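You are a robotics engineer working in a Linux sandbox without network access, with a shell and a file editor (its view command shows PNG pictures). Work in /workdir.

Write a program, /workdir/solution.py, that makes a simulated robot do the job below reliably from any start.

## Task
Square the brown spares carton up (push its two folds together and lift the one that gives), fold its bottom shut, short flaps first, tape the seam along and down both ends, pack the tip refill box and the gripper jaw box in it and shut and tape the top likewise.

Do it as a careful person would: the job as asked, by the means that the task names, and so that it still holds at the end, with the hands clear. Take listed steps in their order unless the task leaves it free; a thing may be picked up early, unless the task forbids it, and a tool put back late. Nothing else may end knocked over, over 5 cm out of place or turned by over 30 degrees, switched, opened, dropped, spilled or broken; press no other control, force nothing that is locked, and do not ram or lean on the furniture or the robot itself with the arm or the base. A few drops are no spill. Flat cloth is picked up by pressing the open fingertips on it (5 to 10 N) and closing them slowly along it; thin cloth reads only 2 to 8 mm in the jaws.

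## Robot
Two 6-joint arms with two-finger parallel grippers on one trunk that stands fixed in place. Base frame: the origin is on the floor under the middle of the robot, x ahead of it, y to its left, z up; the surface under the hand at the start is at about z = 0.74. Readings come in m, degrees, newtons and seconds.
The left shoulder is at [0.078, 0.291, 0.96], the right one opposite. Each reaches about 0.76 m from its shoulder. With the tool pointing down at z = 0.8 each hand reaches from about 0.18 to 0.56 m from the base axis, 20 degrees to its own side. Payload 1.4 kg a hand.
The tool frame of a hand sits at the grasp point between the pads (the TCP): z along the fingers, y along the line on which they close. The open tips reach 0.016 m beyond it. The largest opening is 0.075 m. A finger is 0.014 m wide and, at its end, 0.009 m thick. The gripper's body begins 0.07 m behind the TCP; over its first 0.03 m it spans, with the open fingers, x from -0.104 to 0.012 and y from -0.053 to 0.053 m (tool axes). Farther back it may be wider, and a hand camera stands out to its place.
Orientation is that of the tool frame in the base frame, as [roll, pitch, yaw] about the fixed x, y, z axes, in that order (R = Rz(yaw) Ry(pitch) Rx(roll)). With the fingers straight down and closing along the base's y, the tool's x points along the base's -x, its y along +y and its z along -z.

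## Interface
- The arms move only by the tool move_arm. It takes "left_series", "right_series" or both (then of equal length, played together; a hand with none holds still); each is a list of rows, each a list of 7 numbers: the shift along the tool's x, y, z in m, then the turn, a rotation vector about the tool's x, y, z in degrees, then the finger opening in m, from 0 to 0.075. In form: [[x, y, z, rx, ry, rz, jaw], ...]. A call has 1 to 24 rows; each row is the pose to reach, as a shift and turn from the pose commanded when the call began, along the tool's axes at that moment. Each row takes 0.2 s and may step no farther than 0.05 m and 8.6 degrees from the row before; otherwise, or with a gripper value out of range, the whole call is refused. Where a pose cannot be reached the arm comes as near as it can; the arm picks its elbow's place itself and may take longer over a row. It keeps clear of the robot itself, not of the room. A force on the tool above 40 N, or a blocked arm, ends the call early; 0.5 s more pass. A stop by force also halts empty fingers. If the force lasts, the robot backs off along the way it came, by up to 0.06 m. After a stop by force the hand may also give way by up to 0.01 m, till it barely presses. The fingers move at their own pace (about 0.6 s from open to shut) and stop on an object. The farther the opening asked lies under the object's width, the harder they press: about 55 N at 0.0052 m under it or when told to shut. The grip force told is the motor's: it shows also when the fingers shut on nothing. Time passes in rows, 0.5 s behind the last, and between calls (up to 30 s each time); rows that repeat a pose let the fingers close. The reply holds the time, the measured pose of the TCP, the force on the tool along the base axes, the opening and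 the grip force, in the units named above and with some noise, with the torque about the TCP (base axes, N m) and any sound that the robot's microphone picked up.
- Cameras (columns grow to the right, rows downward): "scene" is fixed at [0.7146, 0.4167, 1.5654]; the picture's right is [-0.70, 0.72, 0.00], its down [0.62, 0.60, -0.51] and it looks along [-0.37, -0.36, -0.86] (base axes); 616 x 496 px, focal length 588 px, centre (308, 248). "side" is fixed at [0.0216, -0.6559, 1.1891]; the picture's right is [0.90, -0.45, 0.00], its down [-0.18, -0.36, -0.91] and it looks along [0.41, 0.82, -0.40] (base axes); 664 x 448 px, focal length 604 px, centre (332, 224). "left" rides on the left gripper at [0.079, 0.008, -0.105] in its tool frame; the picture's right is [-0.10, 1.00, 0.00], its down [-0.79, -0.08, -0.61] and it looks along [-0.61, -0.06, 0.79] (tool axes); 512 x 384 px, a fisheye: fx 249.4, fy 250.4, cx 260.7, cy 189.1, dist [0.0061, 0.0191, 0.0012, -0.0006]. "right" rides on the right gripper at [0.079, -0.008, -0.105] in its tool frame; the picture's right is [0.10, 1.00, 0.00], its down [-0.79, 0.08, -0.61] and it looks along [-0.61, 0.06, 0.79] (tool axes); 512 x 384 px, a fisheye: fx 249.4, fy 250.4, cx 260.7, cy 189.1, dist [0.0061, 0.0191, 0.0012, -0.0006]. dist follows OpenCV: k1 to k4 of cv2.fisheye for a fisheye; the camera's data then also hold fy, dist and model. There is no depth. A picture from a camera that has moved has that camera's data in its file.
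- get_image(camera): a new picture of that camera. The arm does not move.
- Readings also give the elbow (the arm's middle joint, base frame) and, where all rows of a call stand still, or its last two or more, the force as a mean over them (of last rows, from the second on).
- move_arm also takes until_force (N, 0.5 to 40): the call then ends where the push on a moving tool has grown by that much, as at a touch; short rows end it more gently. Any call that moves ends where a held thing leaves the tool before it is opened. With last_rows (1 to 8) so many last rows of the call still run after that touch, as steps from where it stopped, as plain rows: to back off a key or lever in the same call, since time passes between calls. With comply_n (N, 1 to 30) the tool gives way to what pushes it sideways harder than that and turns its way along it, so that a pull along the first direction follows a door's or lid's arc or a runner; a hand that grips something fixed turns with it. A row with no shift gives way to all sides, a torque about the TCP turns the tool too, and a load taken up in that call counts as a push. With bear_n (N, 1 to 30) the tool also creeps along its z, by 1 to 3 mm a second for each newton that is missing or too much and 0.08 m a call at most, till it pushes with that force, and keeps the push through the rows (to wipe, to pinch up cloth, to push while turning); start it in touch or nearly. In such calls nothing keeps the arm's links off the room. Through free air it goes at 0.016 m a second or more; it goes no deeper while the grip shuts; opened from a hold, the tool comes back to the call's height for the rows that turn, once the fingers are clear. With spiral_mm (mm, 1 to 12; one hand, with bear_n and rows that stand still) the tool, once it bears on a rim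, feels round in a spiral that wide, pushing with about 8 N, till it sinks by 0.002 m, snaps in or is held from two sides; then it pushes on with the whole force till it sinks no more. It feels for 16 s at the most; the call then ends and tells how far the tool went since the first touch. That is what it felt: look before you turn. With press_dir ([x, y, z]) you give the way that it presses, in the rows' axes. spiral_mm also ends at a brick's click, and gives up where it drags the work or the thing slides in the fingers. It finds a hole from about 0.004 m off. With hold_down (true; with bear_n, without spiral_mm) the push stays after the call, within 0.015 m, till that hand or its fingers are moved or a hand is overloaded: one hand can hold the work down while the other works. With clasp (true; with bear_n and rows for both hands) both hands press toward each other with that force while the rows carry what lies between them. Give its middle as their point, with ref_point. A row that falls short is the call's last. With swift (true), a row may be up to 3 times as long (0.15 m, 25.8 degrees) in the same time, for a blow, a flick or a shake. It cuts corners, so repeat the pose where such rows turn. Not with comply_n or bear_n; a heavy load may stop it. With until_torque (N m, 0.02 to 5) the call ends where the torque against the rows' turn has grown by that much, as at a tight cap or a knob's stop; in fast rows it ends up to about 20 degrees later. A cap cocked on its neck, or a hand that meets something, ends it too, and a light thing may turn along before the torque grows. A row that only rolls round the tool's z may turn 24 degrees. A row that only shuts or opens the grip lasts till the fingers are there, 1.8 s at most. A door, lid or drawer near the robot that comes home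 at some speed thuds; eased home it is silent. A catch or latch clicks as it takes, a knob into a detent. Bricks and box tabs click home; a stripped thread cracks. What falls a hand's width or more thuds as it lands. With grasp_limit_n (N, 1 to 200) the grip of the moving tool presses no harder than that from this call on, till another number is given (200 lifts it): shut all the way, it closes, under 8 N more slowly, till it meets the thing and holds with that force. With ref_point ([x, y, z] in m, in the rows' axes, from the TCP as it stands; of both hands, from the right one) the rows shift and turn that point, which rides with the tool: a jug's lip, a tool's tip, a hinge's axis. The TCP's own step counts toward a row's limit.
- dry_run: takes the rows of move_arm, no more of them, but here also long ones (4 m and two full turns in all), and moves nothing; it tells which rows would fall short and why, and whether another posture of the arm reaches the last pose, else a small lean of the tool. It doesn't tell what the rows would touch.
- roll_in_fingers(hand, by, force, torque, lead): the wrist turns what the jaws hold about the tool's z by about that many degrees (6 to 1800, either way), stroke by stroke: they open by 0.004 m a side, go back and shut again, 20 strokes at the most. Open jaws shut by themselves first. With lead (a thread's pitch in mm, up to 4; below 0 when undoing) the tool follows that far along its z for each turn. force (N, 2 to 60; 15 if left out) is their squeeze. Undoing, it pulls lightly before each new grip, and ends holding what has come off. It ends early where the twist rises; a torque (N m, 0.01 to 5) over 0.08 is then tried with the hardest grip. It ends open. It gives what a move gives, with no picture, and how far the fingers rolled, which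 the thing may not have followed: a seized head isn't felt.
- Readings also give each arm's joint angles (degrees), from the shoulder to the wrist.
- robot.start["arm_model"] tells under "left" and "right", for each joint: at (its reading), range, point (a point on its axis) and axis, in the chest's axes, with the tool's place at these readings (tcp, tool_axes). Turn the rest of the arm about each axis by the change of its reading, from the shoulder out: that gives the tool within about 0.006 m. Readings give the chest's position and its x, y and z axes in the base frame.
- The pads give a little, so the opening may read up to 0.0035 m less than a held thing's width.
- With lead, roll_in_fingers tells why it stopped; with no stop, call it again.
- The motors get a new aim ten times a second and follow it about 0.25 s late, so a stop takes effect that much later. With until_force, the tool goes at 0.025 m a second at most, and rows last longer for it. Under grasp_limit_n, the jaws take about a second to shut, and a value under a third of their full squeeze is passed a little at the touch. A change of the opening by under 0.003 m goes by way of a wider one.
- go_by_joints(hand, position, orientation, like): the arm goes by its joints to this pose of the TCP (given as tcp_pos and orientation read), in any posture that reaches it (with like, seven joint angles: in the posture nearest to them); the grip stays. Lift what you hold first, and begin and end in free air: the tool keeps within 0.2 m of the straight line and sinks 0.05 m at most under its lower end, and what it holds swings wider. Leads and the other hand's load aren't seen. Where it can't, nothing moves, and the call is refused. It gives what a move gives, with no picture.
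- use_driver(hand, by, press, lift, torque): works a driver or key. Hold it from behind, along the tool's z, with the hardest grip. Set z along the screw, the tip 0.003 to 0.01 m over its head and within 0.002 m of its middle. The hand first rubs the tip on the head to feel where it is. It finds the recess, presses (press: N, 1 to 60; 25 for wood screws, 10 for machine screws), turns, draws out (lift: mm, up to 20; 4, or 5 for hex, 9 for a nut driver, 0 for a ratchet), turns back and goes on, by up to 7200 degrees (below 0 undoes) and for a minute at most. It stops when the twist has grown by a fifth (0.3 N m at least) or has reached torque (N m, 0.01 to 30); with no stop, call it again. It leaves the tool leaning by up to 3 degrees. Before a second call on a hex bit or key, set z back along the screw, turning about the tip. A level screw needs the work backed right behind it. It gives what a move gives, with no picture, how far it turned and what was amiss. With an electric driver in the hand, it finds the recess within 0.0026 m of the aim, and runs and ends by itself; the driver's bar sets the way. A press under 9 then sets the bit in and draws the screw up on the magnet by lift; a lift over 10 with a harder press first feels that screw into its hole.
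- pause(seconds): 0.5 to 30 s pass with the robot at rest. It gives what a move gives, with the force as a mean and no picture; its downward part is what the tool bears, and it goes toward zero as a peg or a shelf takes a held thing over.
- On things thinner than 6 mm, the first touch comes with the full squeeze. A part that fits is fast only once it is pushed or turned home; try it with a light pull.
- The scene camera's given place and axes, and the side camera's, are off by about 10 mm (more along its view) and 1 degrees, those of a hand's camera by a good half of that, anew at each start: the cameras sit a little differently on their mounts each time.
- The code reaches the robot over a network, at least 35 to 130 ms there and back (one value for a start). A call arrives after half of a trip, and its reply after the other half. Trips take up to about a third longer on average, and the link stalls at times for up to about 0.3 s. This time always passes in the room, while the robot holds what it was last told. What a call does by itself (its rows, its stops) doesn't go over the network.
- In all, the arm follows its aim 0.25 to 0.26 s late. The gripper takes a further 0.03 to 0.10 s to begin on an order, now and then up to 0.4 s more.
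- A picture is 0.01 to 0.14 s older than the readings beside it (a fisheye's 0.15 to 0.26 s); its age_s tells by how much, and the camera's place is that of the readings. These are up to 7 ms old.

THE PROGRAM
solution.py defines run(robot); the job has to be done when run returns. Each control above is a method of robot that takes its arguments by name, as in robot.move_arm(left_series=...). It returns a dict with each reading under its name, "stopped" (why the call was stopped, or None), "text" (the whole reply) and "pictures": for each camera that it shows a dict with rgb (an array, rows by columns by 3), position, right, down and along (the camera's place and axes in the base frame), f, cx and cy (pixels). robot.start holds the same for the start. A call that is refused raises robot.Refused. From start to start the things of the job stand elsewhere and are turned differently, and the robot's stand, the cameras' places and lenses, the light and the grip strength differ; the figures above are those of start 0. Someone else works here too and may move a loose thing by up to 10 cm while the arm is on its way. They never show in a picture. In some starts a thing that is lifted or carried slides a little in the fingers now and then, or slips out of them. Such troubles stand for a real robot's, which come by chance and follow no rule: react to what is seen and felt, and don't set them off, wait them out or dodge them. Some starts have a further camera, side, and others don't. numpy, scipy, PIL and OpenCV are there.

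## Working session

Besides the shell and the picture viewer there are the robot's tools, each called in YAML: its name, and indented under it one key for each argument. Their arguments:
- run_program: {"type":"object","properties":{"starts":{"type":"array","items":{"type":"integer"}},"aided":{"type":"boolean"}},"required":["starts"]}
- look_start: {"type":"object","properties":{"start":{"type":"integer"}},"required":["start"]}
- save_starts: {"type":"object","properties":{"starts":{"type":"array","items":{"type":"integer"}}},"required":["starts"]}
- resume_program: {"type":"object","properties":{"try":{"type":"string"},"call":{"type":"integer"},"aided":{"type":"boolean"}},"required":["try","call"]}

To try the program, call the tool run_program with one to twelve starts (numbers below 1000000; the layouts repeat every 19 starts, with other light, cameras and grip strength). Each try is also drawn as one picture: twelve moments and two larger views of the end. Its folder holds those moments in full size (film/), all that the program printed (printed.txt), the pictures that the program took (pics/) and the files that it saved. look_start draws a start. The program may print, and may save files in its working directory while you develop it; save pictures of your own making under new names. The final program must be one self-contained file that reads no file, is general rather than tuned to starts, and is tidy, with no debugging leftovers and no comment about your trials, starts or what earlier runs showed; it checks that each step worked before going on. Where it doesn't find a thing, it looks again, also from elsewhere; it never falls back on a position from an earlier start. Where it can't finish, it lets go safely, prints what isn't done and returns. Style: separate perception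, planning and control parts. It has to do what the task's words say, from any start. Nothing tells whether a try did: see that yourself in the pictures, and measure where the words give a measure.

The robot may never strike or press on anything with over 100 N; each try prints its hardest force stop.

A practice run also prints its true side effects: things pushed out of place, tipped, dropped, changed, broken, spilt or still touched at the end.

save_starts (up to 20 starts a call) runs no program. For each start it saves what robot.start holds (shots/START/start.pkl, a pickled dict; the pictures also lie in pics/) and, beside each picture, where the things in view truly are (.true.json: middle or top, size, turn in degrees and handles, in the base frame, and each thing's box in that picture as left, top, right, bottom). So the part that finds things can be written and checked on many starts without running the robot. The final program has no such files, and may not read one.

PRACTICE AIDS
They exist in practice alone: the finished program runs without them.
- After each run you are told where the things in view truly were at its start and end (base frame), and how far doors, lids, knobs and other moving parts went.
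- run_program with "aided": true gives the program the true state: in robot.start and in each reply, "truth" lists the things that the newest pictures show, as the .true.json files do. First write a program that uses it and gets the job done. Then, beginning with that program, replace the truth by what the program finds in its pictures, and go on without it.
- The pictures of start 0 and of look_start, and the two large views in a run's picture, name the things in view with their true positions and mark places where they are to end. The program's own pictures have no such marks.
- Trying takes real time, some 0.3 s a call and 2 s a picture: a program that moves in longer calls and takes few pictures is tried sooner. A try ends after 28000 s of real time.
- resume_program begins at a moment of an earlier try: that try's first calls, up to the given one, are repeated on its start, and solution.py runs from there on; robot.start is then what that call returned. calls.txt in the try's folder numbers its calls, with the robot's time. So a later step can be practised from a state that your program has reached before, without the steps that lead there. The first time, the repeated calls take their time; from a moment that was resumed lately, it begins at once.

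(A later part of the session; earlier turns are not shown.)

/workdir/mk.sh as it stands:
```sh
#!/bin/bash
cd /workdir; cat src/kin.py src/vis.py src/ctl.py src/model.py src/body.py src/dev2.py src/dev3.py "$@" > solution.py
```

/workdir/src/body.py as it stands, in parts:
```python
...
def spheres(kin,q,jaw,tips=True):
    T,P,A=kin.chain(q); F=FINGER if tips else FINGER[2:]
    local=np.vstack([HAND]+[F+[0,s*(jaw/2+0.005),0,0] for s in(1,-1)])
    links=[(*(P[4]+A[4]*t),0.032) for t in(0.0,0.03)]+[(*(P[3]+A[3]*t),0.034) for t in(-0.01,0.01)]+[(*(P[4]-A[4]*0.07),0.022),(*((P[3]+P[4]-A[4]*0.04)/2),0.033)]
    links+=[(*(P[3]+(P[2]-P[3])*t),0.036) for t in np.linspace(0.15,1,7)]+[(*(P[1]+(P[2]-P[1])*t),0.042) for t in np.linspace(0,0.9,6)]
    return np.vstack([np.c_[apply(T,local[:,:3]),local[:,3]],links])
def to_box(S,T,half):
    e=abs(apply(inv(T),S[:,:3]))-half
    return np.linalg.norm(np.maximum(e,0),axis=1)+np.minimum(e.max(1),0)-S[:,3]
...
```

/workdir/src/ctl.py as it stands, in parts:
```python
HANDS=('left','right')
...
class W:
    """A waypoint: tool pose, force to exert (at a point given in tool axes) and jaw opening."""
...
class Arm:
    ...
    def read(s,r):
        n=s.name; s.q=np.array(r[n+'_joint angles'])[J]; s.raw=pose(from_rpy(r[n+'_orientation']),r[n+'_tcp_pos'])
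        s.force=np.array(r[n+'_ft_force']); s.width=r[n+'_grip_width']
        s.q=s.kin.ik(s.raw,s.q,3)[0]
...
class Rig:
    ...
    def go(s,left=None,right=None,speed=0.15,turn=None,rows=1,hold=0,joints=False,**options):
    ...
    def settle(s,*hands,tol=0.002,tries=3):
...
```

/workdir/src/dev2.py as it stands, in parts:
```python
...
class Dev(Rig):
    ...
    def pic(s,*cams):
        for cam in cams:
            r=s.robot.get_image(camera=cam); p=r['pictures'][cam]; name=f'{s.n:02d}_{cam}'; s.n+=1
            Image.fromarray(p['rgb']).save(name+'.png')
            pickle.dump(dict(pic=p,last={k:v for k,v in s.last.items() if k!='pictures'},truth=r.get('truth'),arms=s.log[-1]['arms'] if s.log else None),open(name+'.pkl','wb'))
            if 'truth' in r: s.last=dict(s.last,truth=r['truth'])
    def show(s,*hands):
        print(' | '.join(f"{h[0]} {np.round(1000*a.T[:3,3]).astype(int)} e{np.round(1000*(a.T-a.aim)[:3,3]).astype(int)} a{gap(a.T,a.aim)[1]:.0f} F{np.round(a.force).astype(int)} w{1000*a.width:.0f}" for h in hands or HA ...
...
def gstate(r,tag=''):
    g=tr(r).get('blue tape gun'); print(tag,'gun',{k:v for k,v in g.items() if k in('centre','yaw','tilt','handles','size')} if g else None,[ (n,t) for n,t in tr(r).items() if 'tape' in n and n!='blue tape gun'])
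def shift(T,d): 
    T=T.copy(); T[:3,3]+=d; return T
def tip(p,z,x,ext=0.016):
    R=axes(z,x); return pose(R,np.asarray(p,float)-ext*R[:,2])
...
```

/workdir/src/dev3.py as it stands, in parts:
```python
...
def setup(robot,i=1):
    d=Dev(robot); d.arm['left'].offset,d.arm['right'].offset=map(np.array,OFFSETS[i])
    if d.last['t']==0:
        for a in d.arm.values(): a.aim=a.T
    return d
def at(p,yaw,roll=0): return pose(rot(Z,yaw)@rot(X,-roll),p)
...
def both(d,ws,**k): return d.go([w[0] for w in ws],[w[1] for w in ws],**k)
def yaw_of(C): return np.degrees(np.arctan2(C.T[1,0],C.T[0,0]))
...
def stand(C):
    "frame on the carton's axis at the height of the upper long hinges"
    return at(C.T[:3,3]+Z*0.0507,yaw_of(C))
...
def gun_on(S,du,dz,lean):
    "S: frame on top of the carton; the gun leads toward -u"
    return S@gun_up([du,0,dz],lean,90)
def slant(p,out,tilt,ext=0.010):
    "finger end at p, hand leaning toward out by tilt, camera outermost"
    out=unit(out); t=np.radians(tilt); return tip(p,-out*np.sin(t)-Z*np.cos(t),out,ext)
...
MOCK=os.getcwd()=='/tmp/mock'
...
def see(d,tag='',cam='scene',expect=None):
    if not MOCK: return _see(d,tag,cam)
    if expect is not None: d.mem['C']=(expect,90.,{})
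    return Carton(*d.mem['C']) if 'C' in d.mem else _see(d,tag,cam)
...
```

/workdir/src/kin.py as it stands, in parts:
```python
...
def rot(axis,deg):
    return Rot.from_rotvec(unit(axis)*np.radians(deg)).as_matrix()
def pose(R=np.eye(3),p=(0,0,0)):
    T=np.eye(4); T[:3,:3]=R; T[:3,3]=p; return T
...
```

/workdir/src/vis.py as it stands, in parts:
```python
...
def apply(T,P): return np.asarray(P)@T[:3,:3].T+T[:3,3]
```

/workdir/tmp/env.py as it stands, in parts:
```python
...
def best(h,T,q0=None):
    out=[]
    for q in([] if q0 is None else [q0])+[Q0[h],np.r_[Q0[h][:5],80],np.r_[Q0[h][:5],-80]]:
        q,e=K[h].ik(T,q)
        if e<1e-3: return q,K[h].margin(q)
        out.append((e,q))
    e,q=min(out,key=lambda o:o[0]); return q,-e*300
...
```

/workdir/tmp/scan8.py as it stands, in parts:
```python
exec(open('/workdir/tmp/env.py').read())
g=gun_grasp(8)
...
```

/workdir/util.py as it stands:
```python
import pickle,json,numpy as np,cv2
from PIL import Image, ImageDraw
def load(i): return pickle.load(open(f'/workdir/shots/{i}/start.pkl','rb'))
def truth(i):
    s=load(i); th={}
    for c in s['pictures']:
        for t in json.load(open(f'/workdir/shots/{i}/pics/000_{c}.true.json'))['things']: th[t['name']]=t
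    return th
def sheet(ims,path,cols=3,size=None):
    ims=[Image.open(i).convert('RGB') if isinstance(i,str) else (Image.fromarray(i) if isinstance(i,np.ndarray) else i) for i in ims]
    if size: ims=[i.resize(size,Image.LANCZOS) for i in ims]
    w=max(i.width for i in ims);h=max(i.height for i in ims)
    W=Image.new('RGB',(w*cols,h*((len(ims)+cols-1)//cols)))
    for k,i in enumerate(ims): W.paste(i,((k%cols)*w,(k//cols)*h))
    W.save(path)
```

resume_program:
  try: "runs/027_start1"
  call: 72
  aided: true

```text
start 1: the program ran to its end; ended at 282 s after 89 calls; force stops 0; side effects: spares back bottom is still touched; spares gun is still touched; picture: runs/039_start1/film.png
truly, at the start (base frame, m): brown spares carton middle [0.455, 0.088, 0.742], turned -106.0 degrees; tip refill box middle [0.516, 0.347, 0.761], turned 1.0 degrees; brown spares carton inside top [0.412, 0.1, 0.813], turned -106.0 degrees; gripper jaw box middle [0.578, -0.242, 0.758], turned -132.0 degrees; blue tape gun middle [0.38, -0.329, 0.769], turned -82.0 degrees; brown spares carton right wall middle [0.407, -0.081, 0.744], turned to 2.0 degrees (shut 90.0, open 0.0); brown spares carton right bottom flap middle [0.328, -0.058, 0.744], turned to -0.0 degrees (shut 90.0, open 0.0); brown spares carton right top flap middle [0.486, -0.103, 0.744], turned to -0.0 degrees (shut 90.0, open 0.0); brown spares carton back wall middle [0.417, -0.047, 0.751], turned to 178.0 degrees (shut 90.0, open 0.0); brown spares carton back bottom flap middle [0.334, -0.023, 0.751], turned to 0.0 degrees (shut 90.0, open 0.0); brown spares carton left bottom flap middle [0.385, 0.144, 0.748], turned to 0.0 degrees (shut 90.0, open 0.0)
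truly, at the end (base frame, m): brown spares carton middle [0.386, -0.084, 0.861], turned -32.0 degrees; tip refill box middle [0.516, 0.347, 0.761], turned 1.0 degrees; brown spares carton inside top [0.424, -0.023, 0.906], turned -32.0 degrees; gripper jaw box middle [0.578, -0.242, 0.758], turned -132.0 degrees; brown spares carton back bottom flap middle [0.449, 0.004, 0.912], turned to 90.5 degrees (shut 90.0, open 0.0); brown spares carton front bottom flap middle [0.405, -0.054, 0.912], turned to 90.5 degrees (shut 90.0, open 0.0); blue tape gun middle [0.265, 0.073, 1.009], turned -35.0 degrees; brown spares carton right bottom flap middle [0.489, -0.061, 0.904], turned to 97.4 degrees (shut 90.0, open 0.0); brown spares carton back wall middle [0.467, 0.035, 0.861], turned to 92.8 degrees (shut 90.0, open 0.0); brown spares carton left bottom flap middle [0.365, 0.011, 0.904], turned to 97.2 degrees (shut 90.0, open 0.0); brown spares carton right wall middle [0.518, -0.081, 0.861], turned to 87.2 degrees (shut 90.0, open 0.0); brown spares carton left wall middle [0.336, 0.031, 0.861], turned to 87.2 degrees (shut 90.0, open 0.0); brown spares carton back top flap middle [0.467, 0.034, 0.775], turned to 0.9 degrees (shut 90.0, open 0.0); brown spares carton right top flap middle [0.518, -0.081, 0.779], turned to -0.0 degrees (shut 90.0, open 0.0); brown spares carton left top flap middle [0.336, 0.031, 0.779], turned to 0.0 degrees (shut 90.0, open 0.0); leaflet middle [0.739, 0.114, 0.873], turned -89.0 degrees
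truly, parts that move: brown spares carton right wall turns from 90 (shut) to 0 (open) degrees: 2 at the start, 2 to 87.3 on the way, 87.2 at the end; brown spares carton right bottom flap turns from 90 (shut) to 0 (open) degrees: -0 at the start, -0 to 97.5 on the way, 97.4 at the end; brown spares carton right top flap turns from 90 (shut) to 0 (open) degrees: -0 at the start, -0 to -0 on the way, -0 at the end; brown spares carton back wall turns from 90 (shut) to 0 (open) degrees: 178 at the start, 92.7 to 178 on the way, 92.8 at the end; brown spares carton back bottom flap turns from 90 (shut) to 0 (open) degrees: 0 at the start, -0.4 to 90.5 on the way, 90.5 at the end; brown spares carton left bottom flap turns from 90 (shut) to 0 (open) degrees: 0 at the start, 0 to 98.7 on the way, 97.2 at the end; brown spares carton front bottom flap turns from 90 (shut) to 0 (open) degrees: -0.3 at the start, -0.3 to 90.6 on the way, 90.5 at the end; brown spares carton left wall turns from 90 (shut) to 0 (open) degrees: 87.3 at the start, 87.2 to 87.3 on the way, 87.2 at the end
.9612, -0.1617, -0.2237, 0.1919], [0.2273, -0.0037, -0.9738, 0.0075]]
pressed [419 -20 861] yaw-34 uz0.00 v[-0. -0. -1.] wall87 B:f90,r97,b90,l97 T:f2,r-0,b1,l0
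 gun [118  -2 -56] lean-16 side1 [116   0 -54] lean-17 side0 F [ 6.4  0.3 -5. ]
['heard: rip']
up [419 -20 861] yaw-34 uz0.00 v[ 0. -0. -1.] wall87 B:f90,r97,b90,l97 T:f2,r-0,b1,l0
 gun [119  -7 -23] lean-16 side2 [118   1 -17] lean-17 side0 F [ 6.2 -0.6 -5.6]
['heard: rip']
top [419 -20 861] yaw-34 uz0.00 v[-0. -0. -1.] wall87 B:f90,r97,b90,l97 T:f2,r-0,b1,l0
 gun [95 -4 11] lean-16 side0 [96 -3 10] lean-16 side0 F [2.8 1.  2.7]
['heard: rip, rip']
mid [419 -20 861] yaw-34 uz0.00 v[-0. -0. -1.] wall87 B:f90,r97,b90,l97 T:f2,r-0,b1,l0
 gun [25 -6 10] lean-10 side0 [21 -2 12] lean-12 side0 F [2.5 0.8 4.6]
['heard: rip, rip, rip']
['heard: rip, rip']
-90 [419 -20 861] yaw-34 uz0.00 v[-0. -0. -1.] wall87 B:f90,r97,b90,l97 T:f1,r-0,b1,l0
 gun [-80 -10   9] lean49 side1 [-93  -2   4] lean47 side1 F [ 0.4 -1.   2.9]
out of reach left 0.019 [ 29.  56.  35.  81.  57. -25.]
l [443   2 927] e[ 2  4 -7] a2 F[-3  2 10] w0
['heard: rip']
end [419 -21 861] yaw-34 uz0.00 v[ 0. -0. -1.] wall87 B:f90,r97,b90,l97 T:f2,r-0,b0,l0
 gun [-103   -5   10] lean48 side-0 [-113    5   11] lean46 side-1 F [ 1.3 -1.  -3.3]
round [419 -21 861] yaw-34 uz0.00 v[ 0. -0. -1.] wall87 B:f90,r97,b90,l97 T:f2,r-0,b0,l0
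 gun [-127   -8  -21] lean47 side-0 [-134   -1  -18] lean46 side0 F [ 1.4  1.  -3.3]
['heard: rip']
wall [427 -25 861] yaw-32 uz-0.00 v[-0. -0. -1.] wall87 B:f90,r97,b90,l97 T:f1,r-0,b1,l0
 gun [-122   -2  -22] lean48 side2 [-125    4  -19] lean47 side2 F [-5.7  2.1 -4.5]
['heard: rip']
down [427 -25 861] yaw-32 uz0.00 v[ 0.  0. -1.] wall87 B:f90,r97,b90,l97 T:f1,r-0,b1,l0
 gun [-122    0  -53] lean49 side1 [-126    5  -52] lean47 side2 F [-7.4 -1.7 -0.4]
38 [427 -25 861] yaw-32 uz0.00 v[ 0. -0. -1.] wall87 B:f90,r97,b90,l97 T:f1,r-0,b1,l0
 gun [-123    2  -55] lean39 side0 [-127    9  -47] lean39 side1 F [-4.7  1.8 -4. ]
['heard: snap']
30 [427 -25 861] yaw-32 uz0.00 v[ 0. -0. -1.] wall87 B:f90,r97,b90,l97 T:f1,r-0,b1,l0
 gun [-124    0  -54] lean32 side0 [-125   10  -45] lean31 side0 F [-5.1  0.9 -3.2]
off [427 -25 861] yaw-32 uz0.00 v[ 0. -0. -1.] wall87 B:f90,r97,b90,l97 T:f1,r-0,b1,l0
 gun [-142   -5  -60] lean30 side2 [-149    8  -51] lean30 side1 F [ 1.2 -1.7 -3.4]
STOP 
['right hand out of reach, approached as far as the arm can: row 1 (row 1: the arm would meet the other arm; short by 0.015 m and 2.0 degrees)']
```

```bash
cd /workdir; ls runs/039_start1/*.png | tail -8; python3 sh.py 039 2>/dev/null; cat sh.py
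```

```text
runs/039_start1/14_side.png
runs/039_start1/15_side.png
runs/039_start1/16_side.png
runs/039_start1/17_side.png
runs/039_start1/18_side.png
runs/039_start1/19_scene.png
runs/039_start1/20_left.png
runs/039_start1/film.png
runs/039_start1 21
import sys,glob
from util import *
d=sorted(glob.glob('runs/*'))[-1] if len(sys.argv)<2 or sys.argv[1]=='-' else glob.glob('runs/'+sys.argv[1]+'*')[0]
f=sorted(glob.glob(d+'/[0-9][0-9]_*.png'))
if len(sys.argv)>2: f=[f[int(i)] for i in sys.argv[2].split(',')]
print(d,len(f))
ims=[]
for p in f:
    im=Image.open(p).convert('RGB'); im=im.resize((512,int(512*im.height/im.width)),Image.LANCZOS); ImageDraw.Draw(im).text((5,5),p.split('/')[-1],fill='red'); ims.append(im)
sheet(ims,'tmp/a.png',2 if len(f) in(2,4) else min(3,len(f)) if len(f)<10 else 4)
```

View /workdir/runs/039_start1/film.png

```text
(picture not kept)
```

```bash
cd /workdir; python3 - <<'E'
from util import *
a=Image.open('runs/039_start1/18_side.png');b=Image.open('runs/039_start1/19_scene.png');c=Image.open('runs/039_start1/20_left.png')
print(a.size)
sheet([a,b.crop((120,60,420,280)).resize((660,484),Image.LANCZOS),c],'tmp/a.png',3)
E
```

```text
(664, 448)
```

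View /workdir/tmp/a.png

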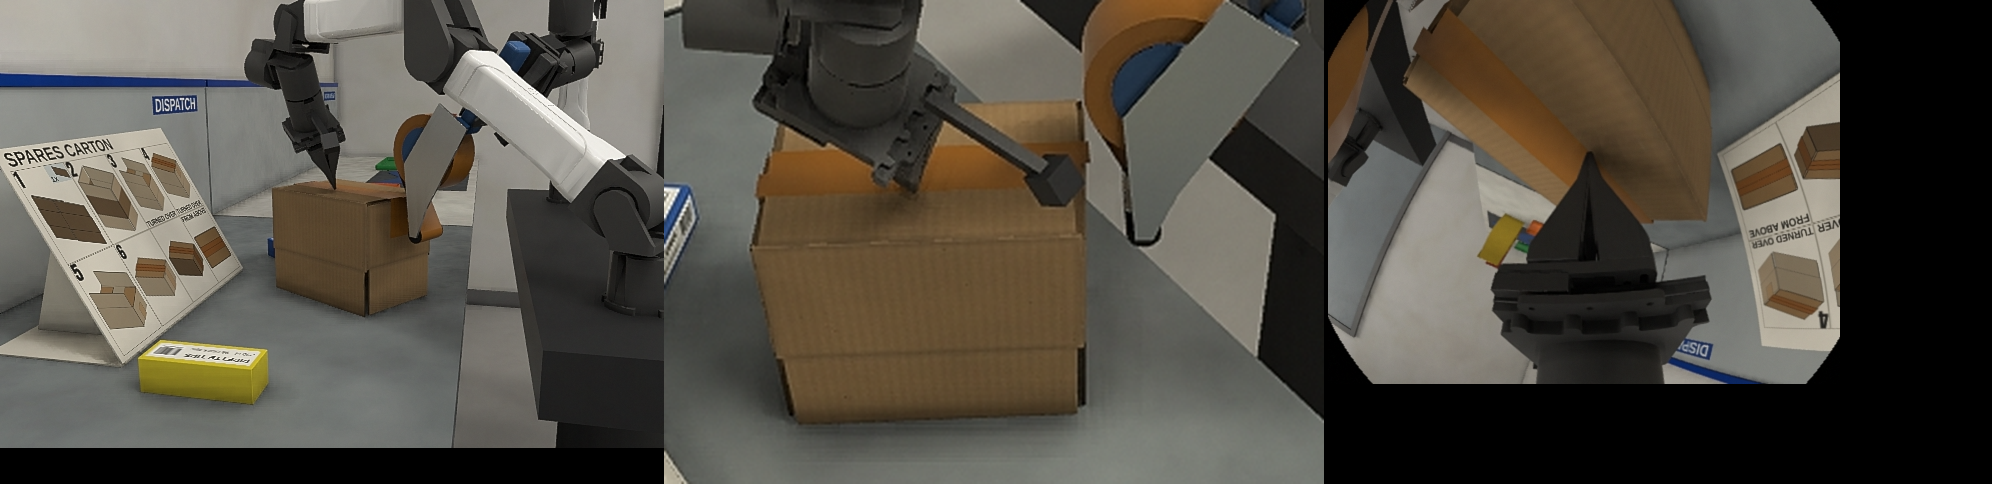

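```bash
cd /workdir; cat exp9_pop.py exp10.py exp11.py exp14.py
```

```text
RESUME='021_start1'
def drag(d):
    C=see(d,'start',None); A=flat_frame(C); B=pose(rot(Z,-90),[0.34,0.13,TABLE])
    both=lambda A,z,N:(W(H(A,15,1,-0.03,z),-N*Z,0),W(H(A,15,-1,0.17,z),-N*Z,0))
    d.go(*both(A,0.1,0)); d.go(*both(A,0.03,0)); d.go(*both(A,0.012,0),speed=0.05); d.go(*both(A,0.012,6),speed=0.05); d.show()
    d.go(*both(B,0.012,6),speed=0.05); d.show(); d.go(*both(B,0.06,0))
def run(robot):
    d=setup(robot); L,R=d.arm['left'],d.arm['right']
    C=see(d,'dragged'); A=flat_frame(C); u=A[:3,0]
    l=lambda du,z,t=13:H(A,t,1,du,z); r=lambda du,z,t=29:H(A,t,-1,du,z)
    d.go([l(-0.118,0.06),l(-0.118,0.02)],[r(0.258,0.06),r(0.258,0.02)])
    d.go(W(l(-0.115,0.004),-3*Z),W(r(0.255,0.009),-3*Z),speed=0.04)
    zl=(L.T-l(0,0))[2,3]; zr=(R.T-r(0,0))[2,3]; print('touch',zl.round(4),zr.round(4))
    where=lambda:((L.T-l(0,0))[:3,3]@u,(R.T-r(0,0))[:3,3]@u)
    d.go(W(l(-0.105,zl),-2*Z+7*u),W(r(0.245,zr),-2*Z-7*u),speed=0.02)
    ul,ur=where(); print('meet',ul.round(4),ur.round(4),(R.T-r(0,0))[2,3].round(4),true_carton(d.last).wall)
    for N,z in((7,0.03),(10,0.03),(13,0.03),(16,0.03),(20,0.03),(24,0.03)):
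        d.go(W(l(ul,zl),N*u-(2+N*z/0.35)*Z),W(r(ur-z*z/0.7,zr+z),-N*u+(N*z/0.35+0.5 if z else -1)*Z),speed=0.04)
        a,b=where(); C=true_carton(d.last); print(N,z,round(b-a,4),C.wall,C.T[2,0].round(2))
        if b-a<0.335: break
    d.show(); C=see(d,'popped')
    if C.wall<10: return
    def arc(deg,slide,tl,Fl,Fr,out=0):
        t=np.radians(deg); return W(l(ul+slide-out,zl+out,tl),Fl),W(r(ur-0.14*(1-np.cos(t))+slide,zr-0.005+0.14*np.sin(t)),Fr)
    d.go(*arc(45,0,20,3*u-2*Z,-3*u),speed=0.06); see(d,'45',None)
    d.go(*arc(65,0.04,35,3*u-2*Z,-3*u-Z),speed=0.06); see(d,'65',None)
    d.go(*arc(85,0.08,40,2*u-2*Z,-2*u-3*Z),speed=0.06); d.show(); see(d,'85','side')
    d.go(*arc(85,0.08,40,0*Z,-2*u-4*Z,0.0),speed=0.06); d.go(left=l(ul-0.04,0.08,40)); see(d,'alone',None)
    for deg in(100,115,130,138,115,90):
        d.go(right=arc(deg,0.08,40,0*Z,-1*u-3*Z)[1],speed=0.05); d.show('right'); see(d,deg,None)
    d.go(right=shift(R.aim,0.03*u+0.04*Z),speed=0.04); see(d,'free','side'); d.pause(5); see(d,'5s')
RESUME='022_start1'
def run(robot):
    d=setup(robot); L,R=d.arm['left'],d.arm['right']
    C=see(d,'popped',None); A=flat_frame(C); u=A[:3,0]
    l=lambda du,z,t=13:H(A,t,1,du,z); r=lambda du,z,t=29:H(A,t,-1,du,z)
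    ul=(L.T-l(0,0))[:3,3]@u; zl=(L.T-l(0,0))[2,3]; print(ul,zl,(R.T-r(0,0))[:3,3]@A[:3,:3])
    def arc(deg,tl,Fl,Fr,out=0):
        t=np.radians(deg); return W(l(ul-out,zl+out,tl),Fl),W(r(0.105+0.14*np.cos(t),0.003+0.14*np.sin(t)),Fr)
    d.go(*arc(45,15,3*u-2*Z,-5*u),speed=0.06); see(d,'45',None)
    d.go(*arc(65,25,2*u-2*Z,-3*u-Z),speed=0.06); see(d,'65',None)
    d.go(*arc(85,38,2*u-2*Z,-2*u-3*Z),speed=0.06); d.show(); see(d,'85','side')
    d.go(right=arc(88,40,0*Z,-2*u-5*Z)[1],speed=0.06); d.go(left=[l(ul-0.02,0.02,38),l(ul-0.12,0.08,38)]); see(d,'alone',None)
    for deg in(100,115,130,138,115,90):
        d.go(right=arc(deg,40,0*Z,-1*u-4*Z)[1],speed=0.05); d.show('right'); see(d,deg,None)
    d.go(right=shift(R.aim,0.03*u+0.04*Z),speed=0.04); see(d,'free','side'); d.pause(5); see(d,'5s')
RESUME='023_start1'
def run(robot):
    d=setup(robot); L,R=d.arm['left'],d.arm['right']
    C=see(d,'lying',None); A=at(C.T[:3,3],yaw_of(C))
    d.go(right=shift(R.aim,[0,-0.06,0.02]))
    d.go(*clasp(shift(A,0.07*Z),0.07,0)); d.go(*clasp(A,0.03,0)); d.settle(*HANDS); d.go(*clasp(A,0.005,0),speed=0.03); d.go(*clasp(A,0.005,6),speed=0.03); d.show(); see(d,'clasped','side')
    def carry(path): both(d,[clasp(B,0.005,6) for B in path],speed=0.07,turn=4); d.show()
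    carry([shift(A,0.03*Z)]); see(d,'lifted')
    carry([at([0.36,0.08,0.885],-90,15),at([0.35,0.02,0.905],-90,45)]); see(d,'half','side')
    carry([at([0.35,0,0.90],-90,70),at([0.35,0,0.885],-90,90)]); see(d,'up')
    B=at([0.35,0,0.86],-90,90); carry([B]); see(d,'down')
    d.go(*clasp(B,0.005,0),speed=0.03); d.go(*clasp(B,0.04,0),speed=0.05); see(d,'released'); d.pause(5); see(d,'5s','side')
RESUME='026_start1'
def run(robot):
    d=setup(robot); L,R=d.arm['left'],d.arm['right']
    C=see(d,'stand',None); S=stand(C)
    P=lambda deg,N=0:[W(on_short(S,n,deg,0.058-0.006*deg/150,np.interp(deg,(0,90,150),(55,40,20))),N*(S[:3,:3]@(n*np.cos(np.radians(deg))-Z*np.sin(np.radians(deg)))),jaw=0) for n in(X,-X)]
    for a,N in((150,2),(160,3),(165,6)):
        both(d,[P(a,N)],speed=0.05); d.show(); see(d,a,None)
    d.pause(30); see(d,'held')
    both(d,[P(a) for a in (120,90,60)],speed=0.1); see(d,'rest',None)
    for t in(2,5,20): d.pause(t); see(d,t)
```

```bash
cd /workdir; cat > tmp/scan13.py <<'E'
exec(open('/workdir/tmp/env.py').read())
def cl(A,half,rho,beta,g=0.005):
    r=rot(X,rho)@-Z; b=np.radians(beta)
    return [A@tip(-n*(half+g),n*np.cos(b)+r*np.sin(b),n*np.sin(b)-r*np.cos(b)) for n in(X,-X)]
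def rep(p,yaw,rho,beta):
    out=''
    for h,T in zip(HANDS,cl(at(p,yaw),0.074,rho,beta)):
        q,m=best(h,T); S=spheres(K[h],q,0.05); t=(S[:-6,2]-S[:-6,3]).min()-0.74; pl=to_box(S[:-6],pose(p=[0,0,0.82]),np.array([0.165,0.45,0.04])).min()
        out+=f' {h[0]}:m{m:.0f} J3:{q[2]:.0f} t{1000*t:.0f} p{1000*pl:.0f}'
    return out
for beta in(30,40,50):
    print('beta',beta)
    for yaw in(-122,-110):
      for rho in(35,48,65): print(' start',yaw,rho,rep([0.42,-0.025,0.86],yaw,rho,beta))
    for x in(0.33,0.37):
      for z,rho in((0.85,48),(0.85,70),(0.85,-42),(0.825,-20),(0.825,-42),(0.9,0)): print(' ',x,z,rho,rep([x,0,z],-90,rho,beta))
E
python3 tmp/scan13.py
```

```text
beta 30
 start -122 35  l:m22 J3:63 t59 p226 r:m-16 J3:166 t58 p45
 start -122 48  l:m18 J3:74 t57 p237 r:m-12 J3:167 t42 p29
 start -122 65  l:m11 J3:87 t57 p215 r:m-48 J3:174 t-5 p-0
 start -110 35  l:m23 J3:98 t59 p236 r:m-3 J3:157 t59 p76
 start -110 48  l:m21 J3:106 t57 p209 r:m4 J3:159 t57 p55
 start -110 65  l:m19 J3:114 t57 p178 r:m-19 J3:161 t28 p28
  0.33 0.85 48  l:m16 J3:159 t47 p57 r:m16 J3:159 t47 p57
  0.33 0.85 70  l:m-22 J3:161 t13 p15 r:m-22 J3:161 t13 p15
  0.33 0.85 -42  l:m15 J3:116 t47 p102 r:m15 J3:116 t47 p102
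  0.33 0.825 -20  l:m12 J3:128 t31 p103 r:m12 J3:128 t31 p103
  0.33 0.825 -42  l:m15 J3:115 t22 p102 r:m15 J3:115 t22 p102
  0.33 0.9 0  l:m11 J3:138 t116 p111 r:m11 J3:138 t116 p111
  0.37 0.85 48  l:m18 J3:149 t47 p89 r:m18 J3:149 t47 p89
  0.37 0.85 70  l:m-6 J3:152 t37 p54 r:m-6 J3:152 t37 p54
  0.37 0.85 -42  l:m16 J3:103 t47 p142 r:m16 J3:103 t47 p142
  0.37 0.825 -20  l:m14 J3:117 t31 p143 r:m14 J3:117 t31 p143
  0.37 0.825 -42  l:m16 J3:103 t22 p142 r:m16 J3:103 t22 p142
  0.37 0.9 0  l:m13 J3:127 t116 p151 r:m13 J3:127 t116 p151
beta 40
 start -122 35  l:m30 J3:81 t76 p252 r:m-17 J3:166 t76 p74
 start -122 48  l:m25 J3:92 t70 p227 r:m-8 J3:168 t72 p54
 start -122 65  l:m20 J3:104 t66 p196 r:m-28 J3:171 t26 p12
 start -110 35  l:m33 J3:106 t76 p228 r:m-3 J3:158 t76 p95
 start -110 48  l:m31 J3:115 t70 p197 r:m3 J3:162 t70 p67
 start -110 65  l:m29 J3:123 t66 p163 r:m-15 J3:165 t44 p29
  0.33 0.85 48  l:m11 J3:164 t60 p62 r:m11 J3:164 t60 p62
  0.33 0.85 70  l:m-33 J3:169 t10 p8 r:m-33 J3:169 t10 p10
  0.33 0.85 -42  l:m16 J3:108 t63 p116 r:m16 J3:108 t63 p116
  0.33 0.825 -20  l:m12 J3:124 t50 p110 r:m12 J3:124 t50 p110
  0.33 0.825 -42  l:m16 J3:109 t38 p115 r:m16 J3:109 t38 p116
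  0.33 0.9 0  l:m11 J3:134 t134 p115 r:m11 J3:134 t134 p115
  0.37 0.85 48  l:m17 J3:155 t60 p86 r:m17 J3:155 t60 p86
  0.37 0.85 70  l:m-12 J3:159 t35 p33 r:m-12 J3:159 t34 p33
  0.37 0.85 -42  l:m17 J3:95 t63 p156 r:m17 J3:95 t63 p156
  0.37 0.825 -20  l:m14 J3:113 t50 p150 r:m14 J3:113 t50 p150
  0.37 0.825 -42  l:m17 J3:95 t38 p155 r:m17 J3:95 t38 p155
  0.37 0.9 0  l:m13 J3:124 t134 p154 r:m13 J3:124 t134 p154
beta 50
 start -122 35  l:m39 J3:92 t94 p243 r:m-21 J3:162 t85 p90
 start -122 48  l:m35 J3:104 t85 p213 r:m-13 J3:166 t85 p65
 start -122 65  l:m30 J3:116 t75 p180 r:m0 J3:168 t75 p31
 start -110 35  l:m36 J3:112 t94 p220 r:m-5 J3:157 t94 p116
 start -110 48  l:m35 J3:123 t85 p188 r:m1 J3:163 t85 p84
 start -110 65  l:m33 J3:131 t75 p151 r:m-4 J3:167 t69 p39
  0.33 0.85 48  l:m8 J3:167 t75 p55 r:m8 J3:167 t75 p72
  0.33 0.85 70  l:m-40 J3:175 t3 p-8 r:m-41 J3:175 t3 p-8
  0.33 0.85 -42  l:m15 J3:101 t79 p132 r:m15 J3:101 t79 p132
  0.33 0.825 -20  l:m11 J3:120 t68 p117 r:m11 J3:120 t68 p117
  0.33 0.825 -42  l:m15 J3:102 t54 p130 r:m15 J3:102 t54 p130
  0.33 0.9 0  l:m9 J3:130 t153 p121 r:m9 J3:130 t153 p121
  0.37 0.85 48  l:m15 J3:158 t75 p89 r:m15 J3:158 t75 p89
  0.37 0.85 70  l:m-17 J3:164 t36 p24 r:m-17 J3:164 t36 p24
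  0.37 0.85 -42  l:m10 J3:87 t79 p172 r:m10 J3:87 t79 p172
  0.37 0.825 -20  l:m13 J3:108 t68 p157 r:m13 J3:108 t68 p157
  0.37 0.825 -42  l:m14 J3:88 t54 p170 r:m14 J3:88 t54 p170
  0.37 0.9 0  l:m12 J3:120 t153 p159 r:m12 J3:120 t153 p159
```

```bash
cd /workdir; tail -22 runs/039_start1/calls.txt; python3 - <<'E'
from util import *
for i in range(19):
    t=truth(i); f=lambda n:(np.round(t[n]['centre'][:2],2).tolist(),round(t[n]['yaw'])) if n in t else None
    print(i,*[f(n) for n in('brown spares carton','tip refill box','gripper jaw box','blue tape gun','leaflet')], 'side' in load(i)['pictures'])
E
```

```text
140 261.5 s move_arm
141 263.1 s move_arm
142 264.6 s move_arm
143 264.8 s get_image
144 267.2 s move_arm
145 267.4 s get_image
146 269.5 s move_arm
147 269.7 s get_image
148 272.0 s move_arm
149 272.2 s get_image
150 274.2 s move_arm
151 274.4 s get_image
152 276.2 s move_arm
153 276.3 s get_image
154 278.1 s move_arm
155 278.2 s get_image
156 279.4 s move_arm
157 280.3 s go_by_joints
158 281.2 s go_by_joints
159 281.4 s get_image
160 281.7 s get_image
161 282.3 s get_image
0 ([0.37, 0.06], -118) ([0.37, 0.33], 128) ([0.51, -0.24], 130) ([0.33, -0.33], -82) ([0.7, 0.06], -77) True
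1 ([0.46, 0.09], -106) ([0.52, 0.35], 1) ([0.58, -0.24], -132) ([0.38, -0.33], -82) None True
2 ([0.39, -0.05], -90) ([0.48, 0.21], -52) ([0.54, -0.48], -148) ([0.33, -0.48], -82) None True
3 ([0.42, 0.14], -124) ([0.44, 0.36], 97) ([0.52, -0.27], 24) ([0.33, -0.28], -82) None True
4 ([0.35, 0.11], -77) ([0.56, 0.33], -103) ([0.53, -0.3], 68) ([0.28, -0.28], -82) None True
5 ([0.3, 0.03], -68) ([0.41, 0.26], -146) ([0.42, -0.33], -77) None None True
6 ([0.32, 0.13], -102) ([0.46, 0.46], -58) ([0.45, -0.16], 159) ([0.28, -0.28], -82) None True
7 ([0.4, 0.15], -95) ([0.39, 0.37], 81) ([0.45, -0.19], -69) ([0.28, -0.28], -82) ([0.67, 0.18], -80) True
8 ([0.43, -0.03], -57) ([0.52, 0.19], -163) ([0.71, -0.28], -119) ([0.38, -0.43], -82) None True
9 ([0.38, 0.12], -63) ([0.43, 0.35], -7) ([0.45, -0.2], 6) ([0.28, -0.33], -82) None True
10 ([0.36, -0.0], -59) ([0.39, 0.26], -16) ([0.58, -0.37], -167) ([0.33, -0.38], -82) None True
11 None ([0.52, 0.3], -117) ([0.58, -0.34], 148) ([0.33, -0.38], -82) None True
12 ([0.37, 0.12], -86) ([0.49, 0.37], -111) ([0.47, -0.25], 139) ([0.28, -0.33], -82) None True
13 ([0.38, 0.01], -101) ([0.41, 0.32], -34) ([0.48, -0.34], 105) ([0.28, -0.43], -82) ([0.68, -0.08], -97) True
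14 ([0.47, 0.13], -85) ([0.47, 0.35], -91) ([0.62, -0.19], -130) ([0.33, -0.28], -82) ([0.71, 0.1], -91) True
15 ([0.4, 0.01], -119) ([0.6, 0.31], 46) ([0.47, -0.46], -60) ([0.28, -0.43], -82) None True
16 ([0.4, 0.02], -82) ([0.44, 0.22], 155) ([0.62, -0.29], 169) ([0.38, -0.38], -82) None True
17 ([0.35, 0.04], -84) ([0.34, 0.3], -126) ([0.61, -0.29], -9) ([0.33, -0.38], -82) ([0.66, 0.02], -91) True
18 ([0.4, -0.01], -100) ([0.48, 0.35], 61) ([0.51, -0.38], -88) ([0.33, -0.33], -82) None True
```

```bash
cd /workdir; cat >> src/dev3.py <<'E'
def gun_back(d,g):
    L,R=d.arm['left'],d.arm['right']; G=d.mem['G']
    d.go(W(L.aim),speed=0.04); d.go([shift(L.aim,[-0.01,0.01,0.03]),shift(L.aim,[-0.05,0.08,0.05])]); d.go(slant([0.3,0.27,1.0],Y,10),joints=True)
    d.go(right=shift(R.aim,[0,0,0.09])); C=see(d,'taped'); S=stand(C); d.go(right=gun_on(S,-0.05,0.06,0)@g)
    d.go(right=shift(G@g,0.14*Z),joints=True); d.go(right=shift(G@g,0.01*Z),speed=0.08); d.go(right=G@g,speed=0.03); R.load=(0,np.zeros(3)); d.go(right=G@g); d.show('right')
    d.go(right=W(jaw=0.05),rows=4); d.go(right=shift(G@g,0.12*Z)); d.pic('scene'); gstate(d.last); print(G[:3,3]+[0.031,0.147,0])
def hug(A,half,g,N,rho,beta,side,jaw):
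    r=rot(X,rho)@-Z; b=np.radians(beta); n=side*X
    return W(A@tip(-n*(half+g),n*np.cos(b)+r*np.sin(b),n*np.sin(b)-r*np.cos(b)),N*A[:3,:3]@n,jaw)
def roll(d,p0,yaw0,p1,yaw1,top,half=0.074):
    def P(p,yaw,a,g,N):
        A=at(p,yaw,a); r=hug(at(p,yaw),half,g,N,0,30,-1,0); r.T=pose(hug(at(p,-90),half,g,N,10,30,-1,0).T[:3,:3]); r.T[:3,3]=apply(A,X*(half+g))-0.016*r.T[:3,2]
        return hug(A,half,g+0.005,N,48,30,1,0.05),r
    p0=np.array(p0); p1=np.array(p1)
    d.go(*P(p0+0.08*Z,yaw0,0,0.06,0),joints=True); d.go(*P(p0,yaw0,0,0.025,0)); d.settle(*HANDS); d.go(*P(p0,yaw0,0,0.003,0),speed=0.04); d.go(*P(p0,yaw0,0,0.003,6),speed=0.04); d.show(); see(d,'clasped','side')
    way=lambda f,a,z:P(np.r_[(p0+(p1-p0)*f)[:2],z],yaw0+(yaw1-yaw0)*f,a,0.003,6)
    both(d,[way(0,0,p0[2]+0.025),way(0.4,15,(p0[2]+0.025+top)/2),way(0.8,45,top)],speed=0.08,turn=4); see(d,'half','side')
    both(d,[way(1,70,top),way(1,90,p1[2]+0.025),way(1,90,p1[2]-0.002)],speed=0.08,turn=4); d.show()
    d.go(*P(p1,yaw1,90,0.003,0),speed=0.04); d.go(*P(p1,yaw1,90,0.04,0),speed=0.08); return see(d,'released','side')
E
cat > exp26.py <<'E'
RESUME='039_start1'
def run(robot):
    d=setup(robot); L,R=d.arm['left'],d.arm['right']
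    gun_back(d,d.mem['g']); C=see(d,'now',None)
    C=roll(d,C.T[:3,3],yaw_of(C)-90,[0.37,0,0.849],-90,0.915)
    p=np.array([0.37,0,0.849]) if MOCK else C.T[:3,3]; v=C.T[:3,2]*np.sign(-C.T[1,2]); yaw=-90 if MOCK else np.degrees(np.arctan2(v[1],v[0]))
    p=p-0.025*rot(Z,yaw)[:,1]
    C=roll(d,p,yaw,[0.37,0,0.82],-90,0.895); d.pic('scene')
E
./mk.sh exp26.py; python3 mock.py 1 039_start1 278.2 | grep -v ' gun \|heard' | cut -c1-100
```

```text
r [ 354 -290  770] e[-3 -6 -6] a2 F[ 0 -2 -3] w0
[ 0.38  -0.329  0.769]
l [458  42 868] e[-14 -18   2] a3 F[-1  1 10] w50 | r [400 -97 871] e[15  7  2] a3 F[ 0 -2 -3] w0
l [380  87 854] e[ 4 -9  1] a4 F[-1  1 10] w50 | r [360 -82 849] e[-8  9 -6] a2 F[ 0 -2 -3] w0
l [340  87 857] e[ 1 -9  2] a2 F[-1  1 10] w50 | r [339 -83 862] e[-4  8  5] a1 F[ 0 -2 -3] w0
l [380  87 825] e[ 4 -9  1] a4 F[-1  1 10] w50 | r [362 -84 824] e[-6  7 -2] a3 F[ 0 -2 -3] w0
mock ok 34 335.7
```

```bash
cd /workdir; sed -i 's/-90,0.915)/-90,0.925)/' exp26.py; ./mk.sh exp26.py
```

```text
(no output)
```

resume_program:
  try: "runs/039_start1"
  call: 155
  aided: true

```text
start 1: the program ran to its end; ended at 353 s after 43 calls; force stops 1, the hardest at 40 N; side effects: spares gun is still touched; picture: runs/040_start1/film.png
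truly, at the start (base frame, m): brown spares carton middle [0.455, 0.088, 0.742], turned -106.0 degrees; tip refill box middle [0.516, 0.347, 0.761], turned 1.0 degrees; brown spares carton inside top [0.412, 0.1, 0.813], turned -106.0 degrees; gripper jaw box middle [0.578, -0.242, 0.758], turned -132.0 degrees; blue tape gun middle [0.38, -0.329, 0.769], turned -82.0 degrees; brown spares carton right wall middle [0.407, -0.081, 0.744], turned to 2.0 degrees (shut 90.0, open 0.0); brown spares carton right bottom flap middle [0.328, -0.058, 0.744], turned to -0.0 degrees (shut 90.0, open 0.0); brown spares carton right top flap middle [0.486, -0.103, 0.744], turned to -0.0 degrees (shut 90.0, open 0.0); brown spares carton back wall middle [0.417, -0.047, 0.751], turned to 178.0 degrees (shut 90.0, open 0.0); brown spares carton back bottom flap middle [0.334, -0.023, 0.751], turned to 0.0 degrees (shut 90.0, open 0.0); brown spares carton left bottom flap middle [0.385, 0.144, 0.748], turned to 0.0 degrees (shut 90.0, open 0.0)
truly, at the end (base frame, m): brown spares carton middle [0.392, -0.067, 0.861], turned -2.0 degrees; tip refill box middle [0.516, 0.347, 0.761], turned 1.0 degrees; brown spares carton inside top [0.395, 0.005, 0.906], turned -2.0 degrees; gripper jaw box middle [0.578, -0.242, 0.758], turned -132.0 degrees; brown spares carton back wall middle [0.404, 0.076, 0.861], turned to 92.8 degrees (shut 90.0, open 0.0); brown spares carton front top flap middle [0.392, -0.067, 0.775], turned to 0.6 degrees (shut 90.0, open 0.0); brown spares carton back top flap middle [0.404, 0.077, 0.775], turned to -0.4 degrees (shut 90.0, open 0.0); brown spares carton front bottom flap middle [0.394, -0.031, 0.912], turned to 90.4 degrees (shut 90.0, open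 0.0); brown spares carton back bottom flap middle [0.403, 0.041, 0.912], turned to 90.3 degrees (shut 90.0, open 0.0); brown spares carton left bottom flap middle [0.327, 0.006, 0.904], turned to 96.6 degrees (shut 90.0, open 0.0); brown spares carton left wall middle [0.291, 0.008, 0.861], turned to 87.2 degrees (shut 90.0, open 0.0); brown spares carton left top flap middle [0.291, 0.008, 0.779], turned to 0.0 degrees (shut 90.0, open 0.0); brown spares carton right bottom flap middle [0.469, 0.004, 0.904], turned to 96.8 degrees (shut 90.0, open 0.0); brown spares carton right wall middle [0.505, 0.001, 0.861], turned to 87.2 degrees (shut 90.0, open 0.0); brown spares carton right top flap middle [0.505, 0.001, 0.779], turned to -0.0 degrees (shut 90.0, open 0.0); blue tape gun middle [0.368, -0.285, 0.769], turned -77.0 degrees
truly, parts that move: brown spares carton right wall turns from 90 (shut) to 0 (open) degrees: 2 at the start, 2 to 87.3 on the way, 87.2 at the end; brown spares carton right bottom flap turns from 90 (shut) to 0 (open) degrees: -0 at the start, -0 to 97.5 on the way, 96.8 at the end; brown spares carton right top flap turns from 90 (shut) to 0 (open) degrees: -0 at the start, -0 to -0 on the way, -0 at the end; brown spares carton back wall turns from 90 (shut) to 0 (open) degrees: 178 at the start, 92.7 to 178 on the way, 92.8 at the end; brown spares carton back bottom flap turns from 90 (shut) to 0 (open) degrees: 0 at the start, -0.4 to 90.5 on the way, 90.3 at the end; brown spares carton left bottom flap turns from 90 (shut) to 0 (open) degrees: 0 at the start, 0 to 98.2 on the way, 96.6 at the end; brown spares carton front bottom flap turns from 90 (shut) to 0 (open) degrees: -0.3 at the start, -0.3 to 90.5 on the way, 90.4 at the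 end; brown spares carton left wall turns from 90 (shut) to 0 (open) degrees: 87.3 at the start, 87.2 to 87.3 on the way, 87.2 at the end
taped [428 -25 861] yaw-32 uz-0.00 v[-0.  0. -1.] wall87 B:f90,r97,b90,l97 T:f1,r-0,b1,l0
['heard: rip, snap']
['the right forearm leant on something, up to 7 N']
r [ 332 -241  762] e[-25  43 -14] a4 F[ 0  0 13] w22
STOP stopped in row 1 (right hand): the force on the tool passed its limit at 40 N (the readings are from after the stop); the commanded pose is now the measured one
 gun {'centre': [0.368, -0.284, 0.769], 'size': [0.307, 0.125, 0.058], 'yaw': -77.0, 'tilt': 0, 'handles': [[0.33, -0.197, 0.769]]} []
[ 0.38  -0.329  0.769]
now [356  28 861] yaw-56 uz0.00 v[ 0. -0. -1.] wall87 B:f90,r97,b90,l97 T:f-1,r-0,b1,l0
out of reach left 0.189 [ 5. 74. 21. 86. 28. -7.]
out of reach right 0.029 [ 23. -16. 161.  -7.  38. 119.]
out of reach left 0.18 [ 8. 84. 21. 88. 27. -7.]
out of reach right 0.036 [ 25.  18. 160. -41.  40. 119.]
out of reach left 0.16 [10. 79. 31. 89. 27. -4.]
out of reach right 0.039 [ 25.  20. 155. -39.  40. 119.]
out of reach left 0.145 [10. 82. 27. 89. 26. -5.]
out of reach right 0.039 [ 25.  20. 155. -39.  40. 119.]
l [468  61 818] e[ 36 -25 -48] a27 F[ 2  1 -1] w50 | r [296 -28 864] e[ 6  1 -5] a16 F[-2 -2  1] w0
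clasped [368  33 861] yaw-55 uz0.00 v[ 0.  0. -1.] wall87 B:f90,r97,b90,l97 T:f-1,r-0,b2,l0
out of reach left 0.134 [  5.  31. 105.  51.  28.  81.]
out of reach right 0.039 [ 10.  10. 137.   5.  31. 109.]
half [363  17 889] yaw-8 uz0.24 v[ 0.25  0.07 -0.97] wall87 B:f90,r97,b90,l97 T:f-1,r-0,b1,l0
l [387  96 874] e[12  0 21] a6 F[-2  8  5] w50 | r [366 -89 876] e[-2  2 21] a7 F[ 0 -8  4] w0
released [358   5 861] yaw-1 uz0.00 v[ 0.  0. -1.] wall87 B:f90,r97,b90,l97 T:f0,r-0,b-0,l0
l [329 102 865] e[ 0  0 -1] a1 F[0 5 2] w50 | r [330 -85 870] e[1 0 1] a1 F[-1 -5  0] w0
clasped [361  10 861] yaw-0 uz0.00 v[ 0. -0. -1.] wall87 B:f90,r97,b90,l97 T:f0,r-0,b-0,l0
half [384   6 886] yaw0 uz-0.30 v[-0.3   0.02 -0.95] wall87 B:f90,r97,b90,l97 T:f1,r-0,b-0,l0
l [380  95 840] e[ 5  0 16] a4 F[-3  7  5] w50 | r [367 -89 846] e[-2  2 20] a6 F[ 0 -8  4] w0
released [398   5 861] yaw-2 uz-0.00 v[-0. -0. -1.] wall87 B:f90,r97,b90,l97 T:f1,r-0,b-0,l0
```

```bash
cd /workdir; python3 sh.py 040 0,1,5,6,7,8
```

```text
runs/040_start1 6
```

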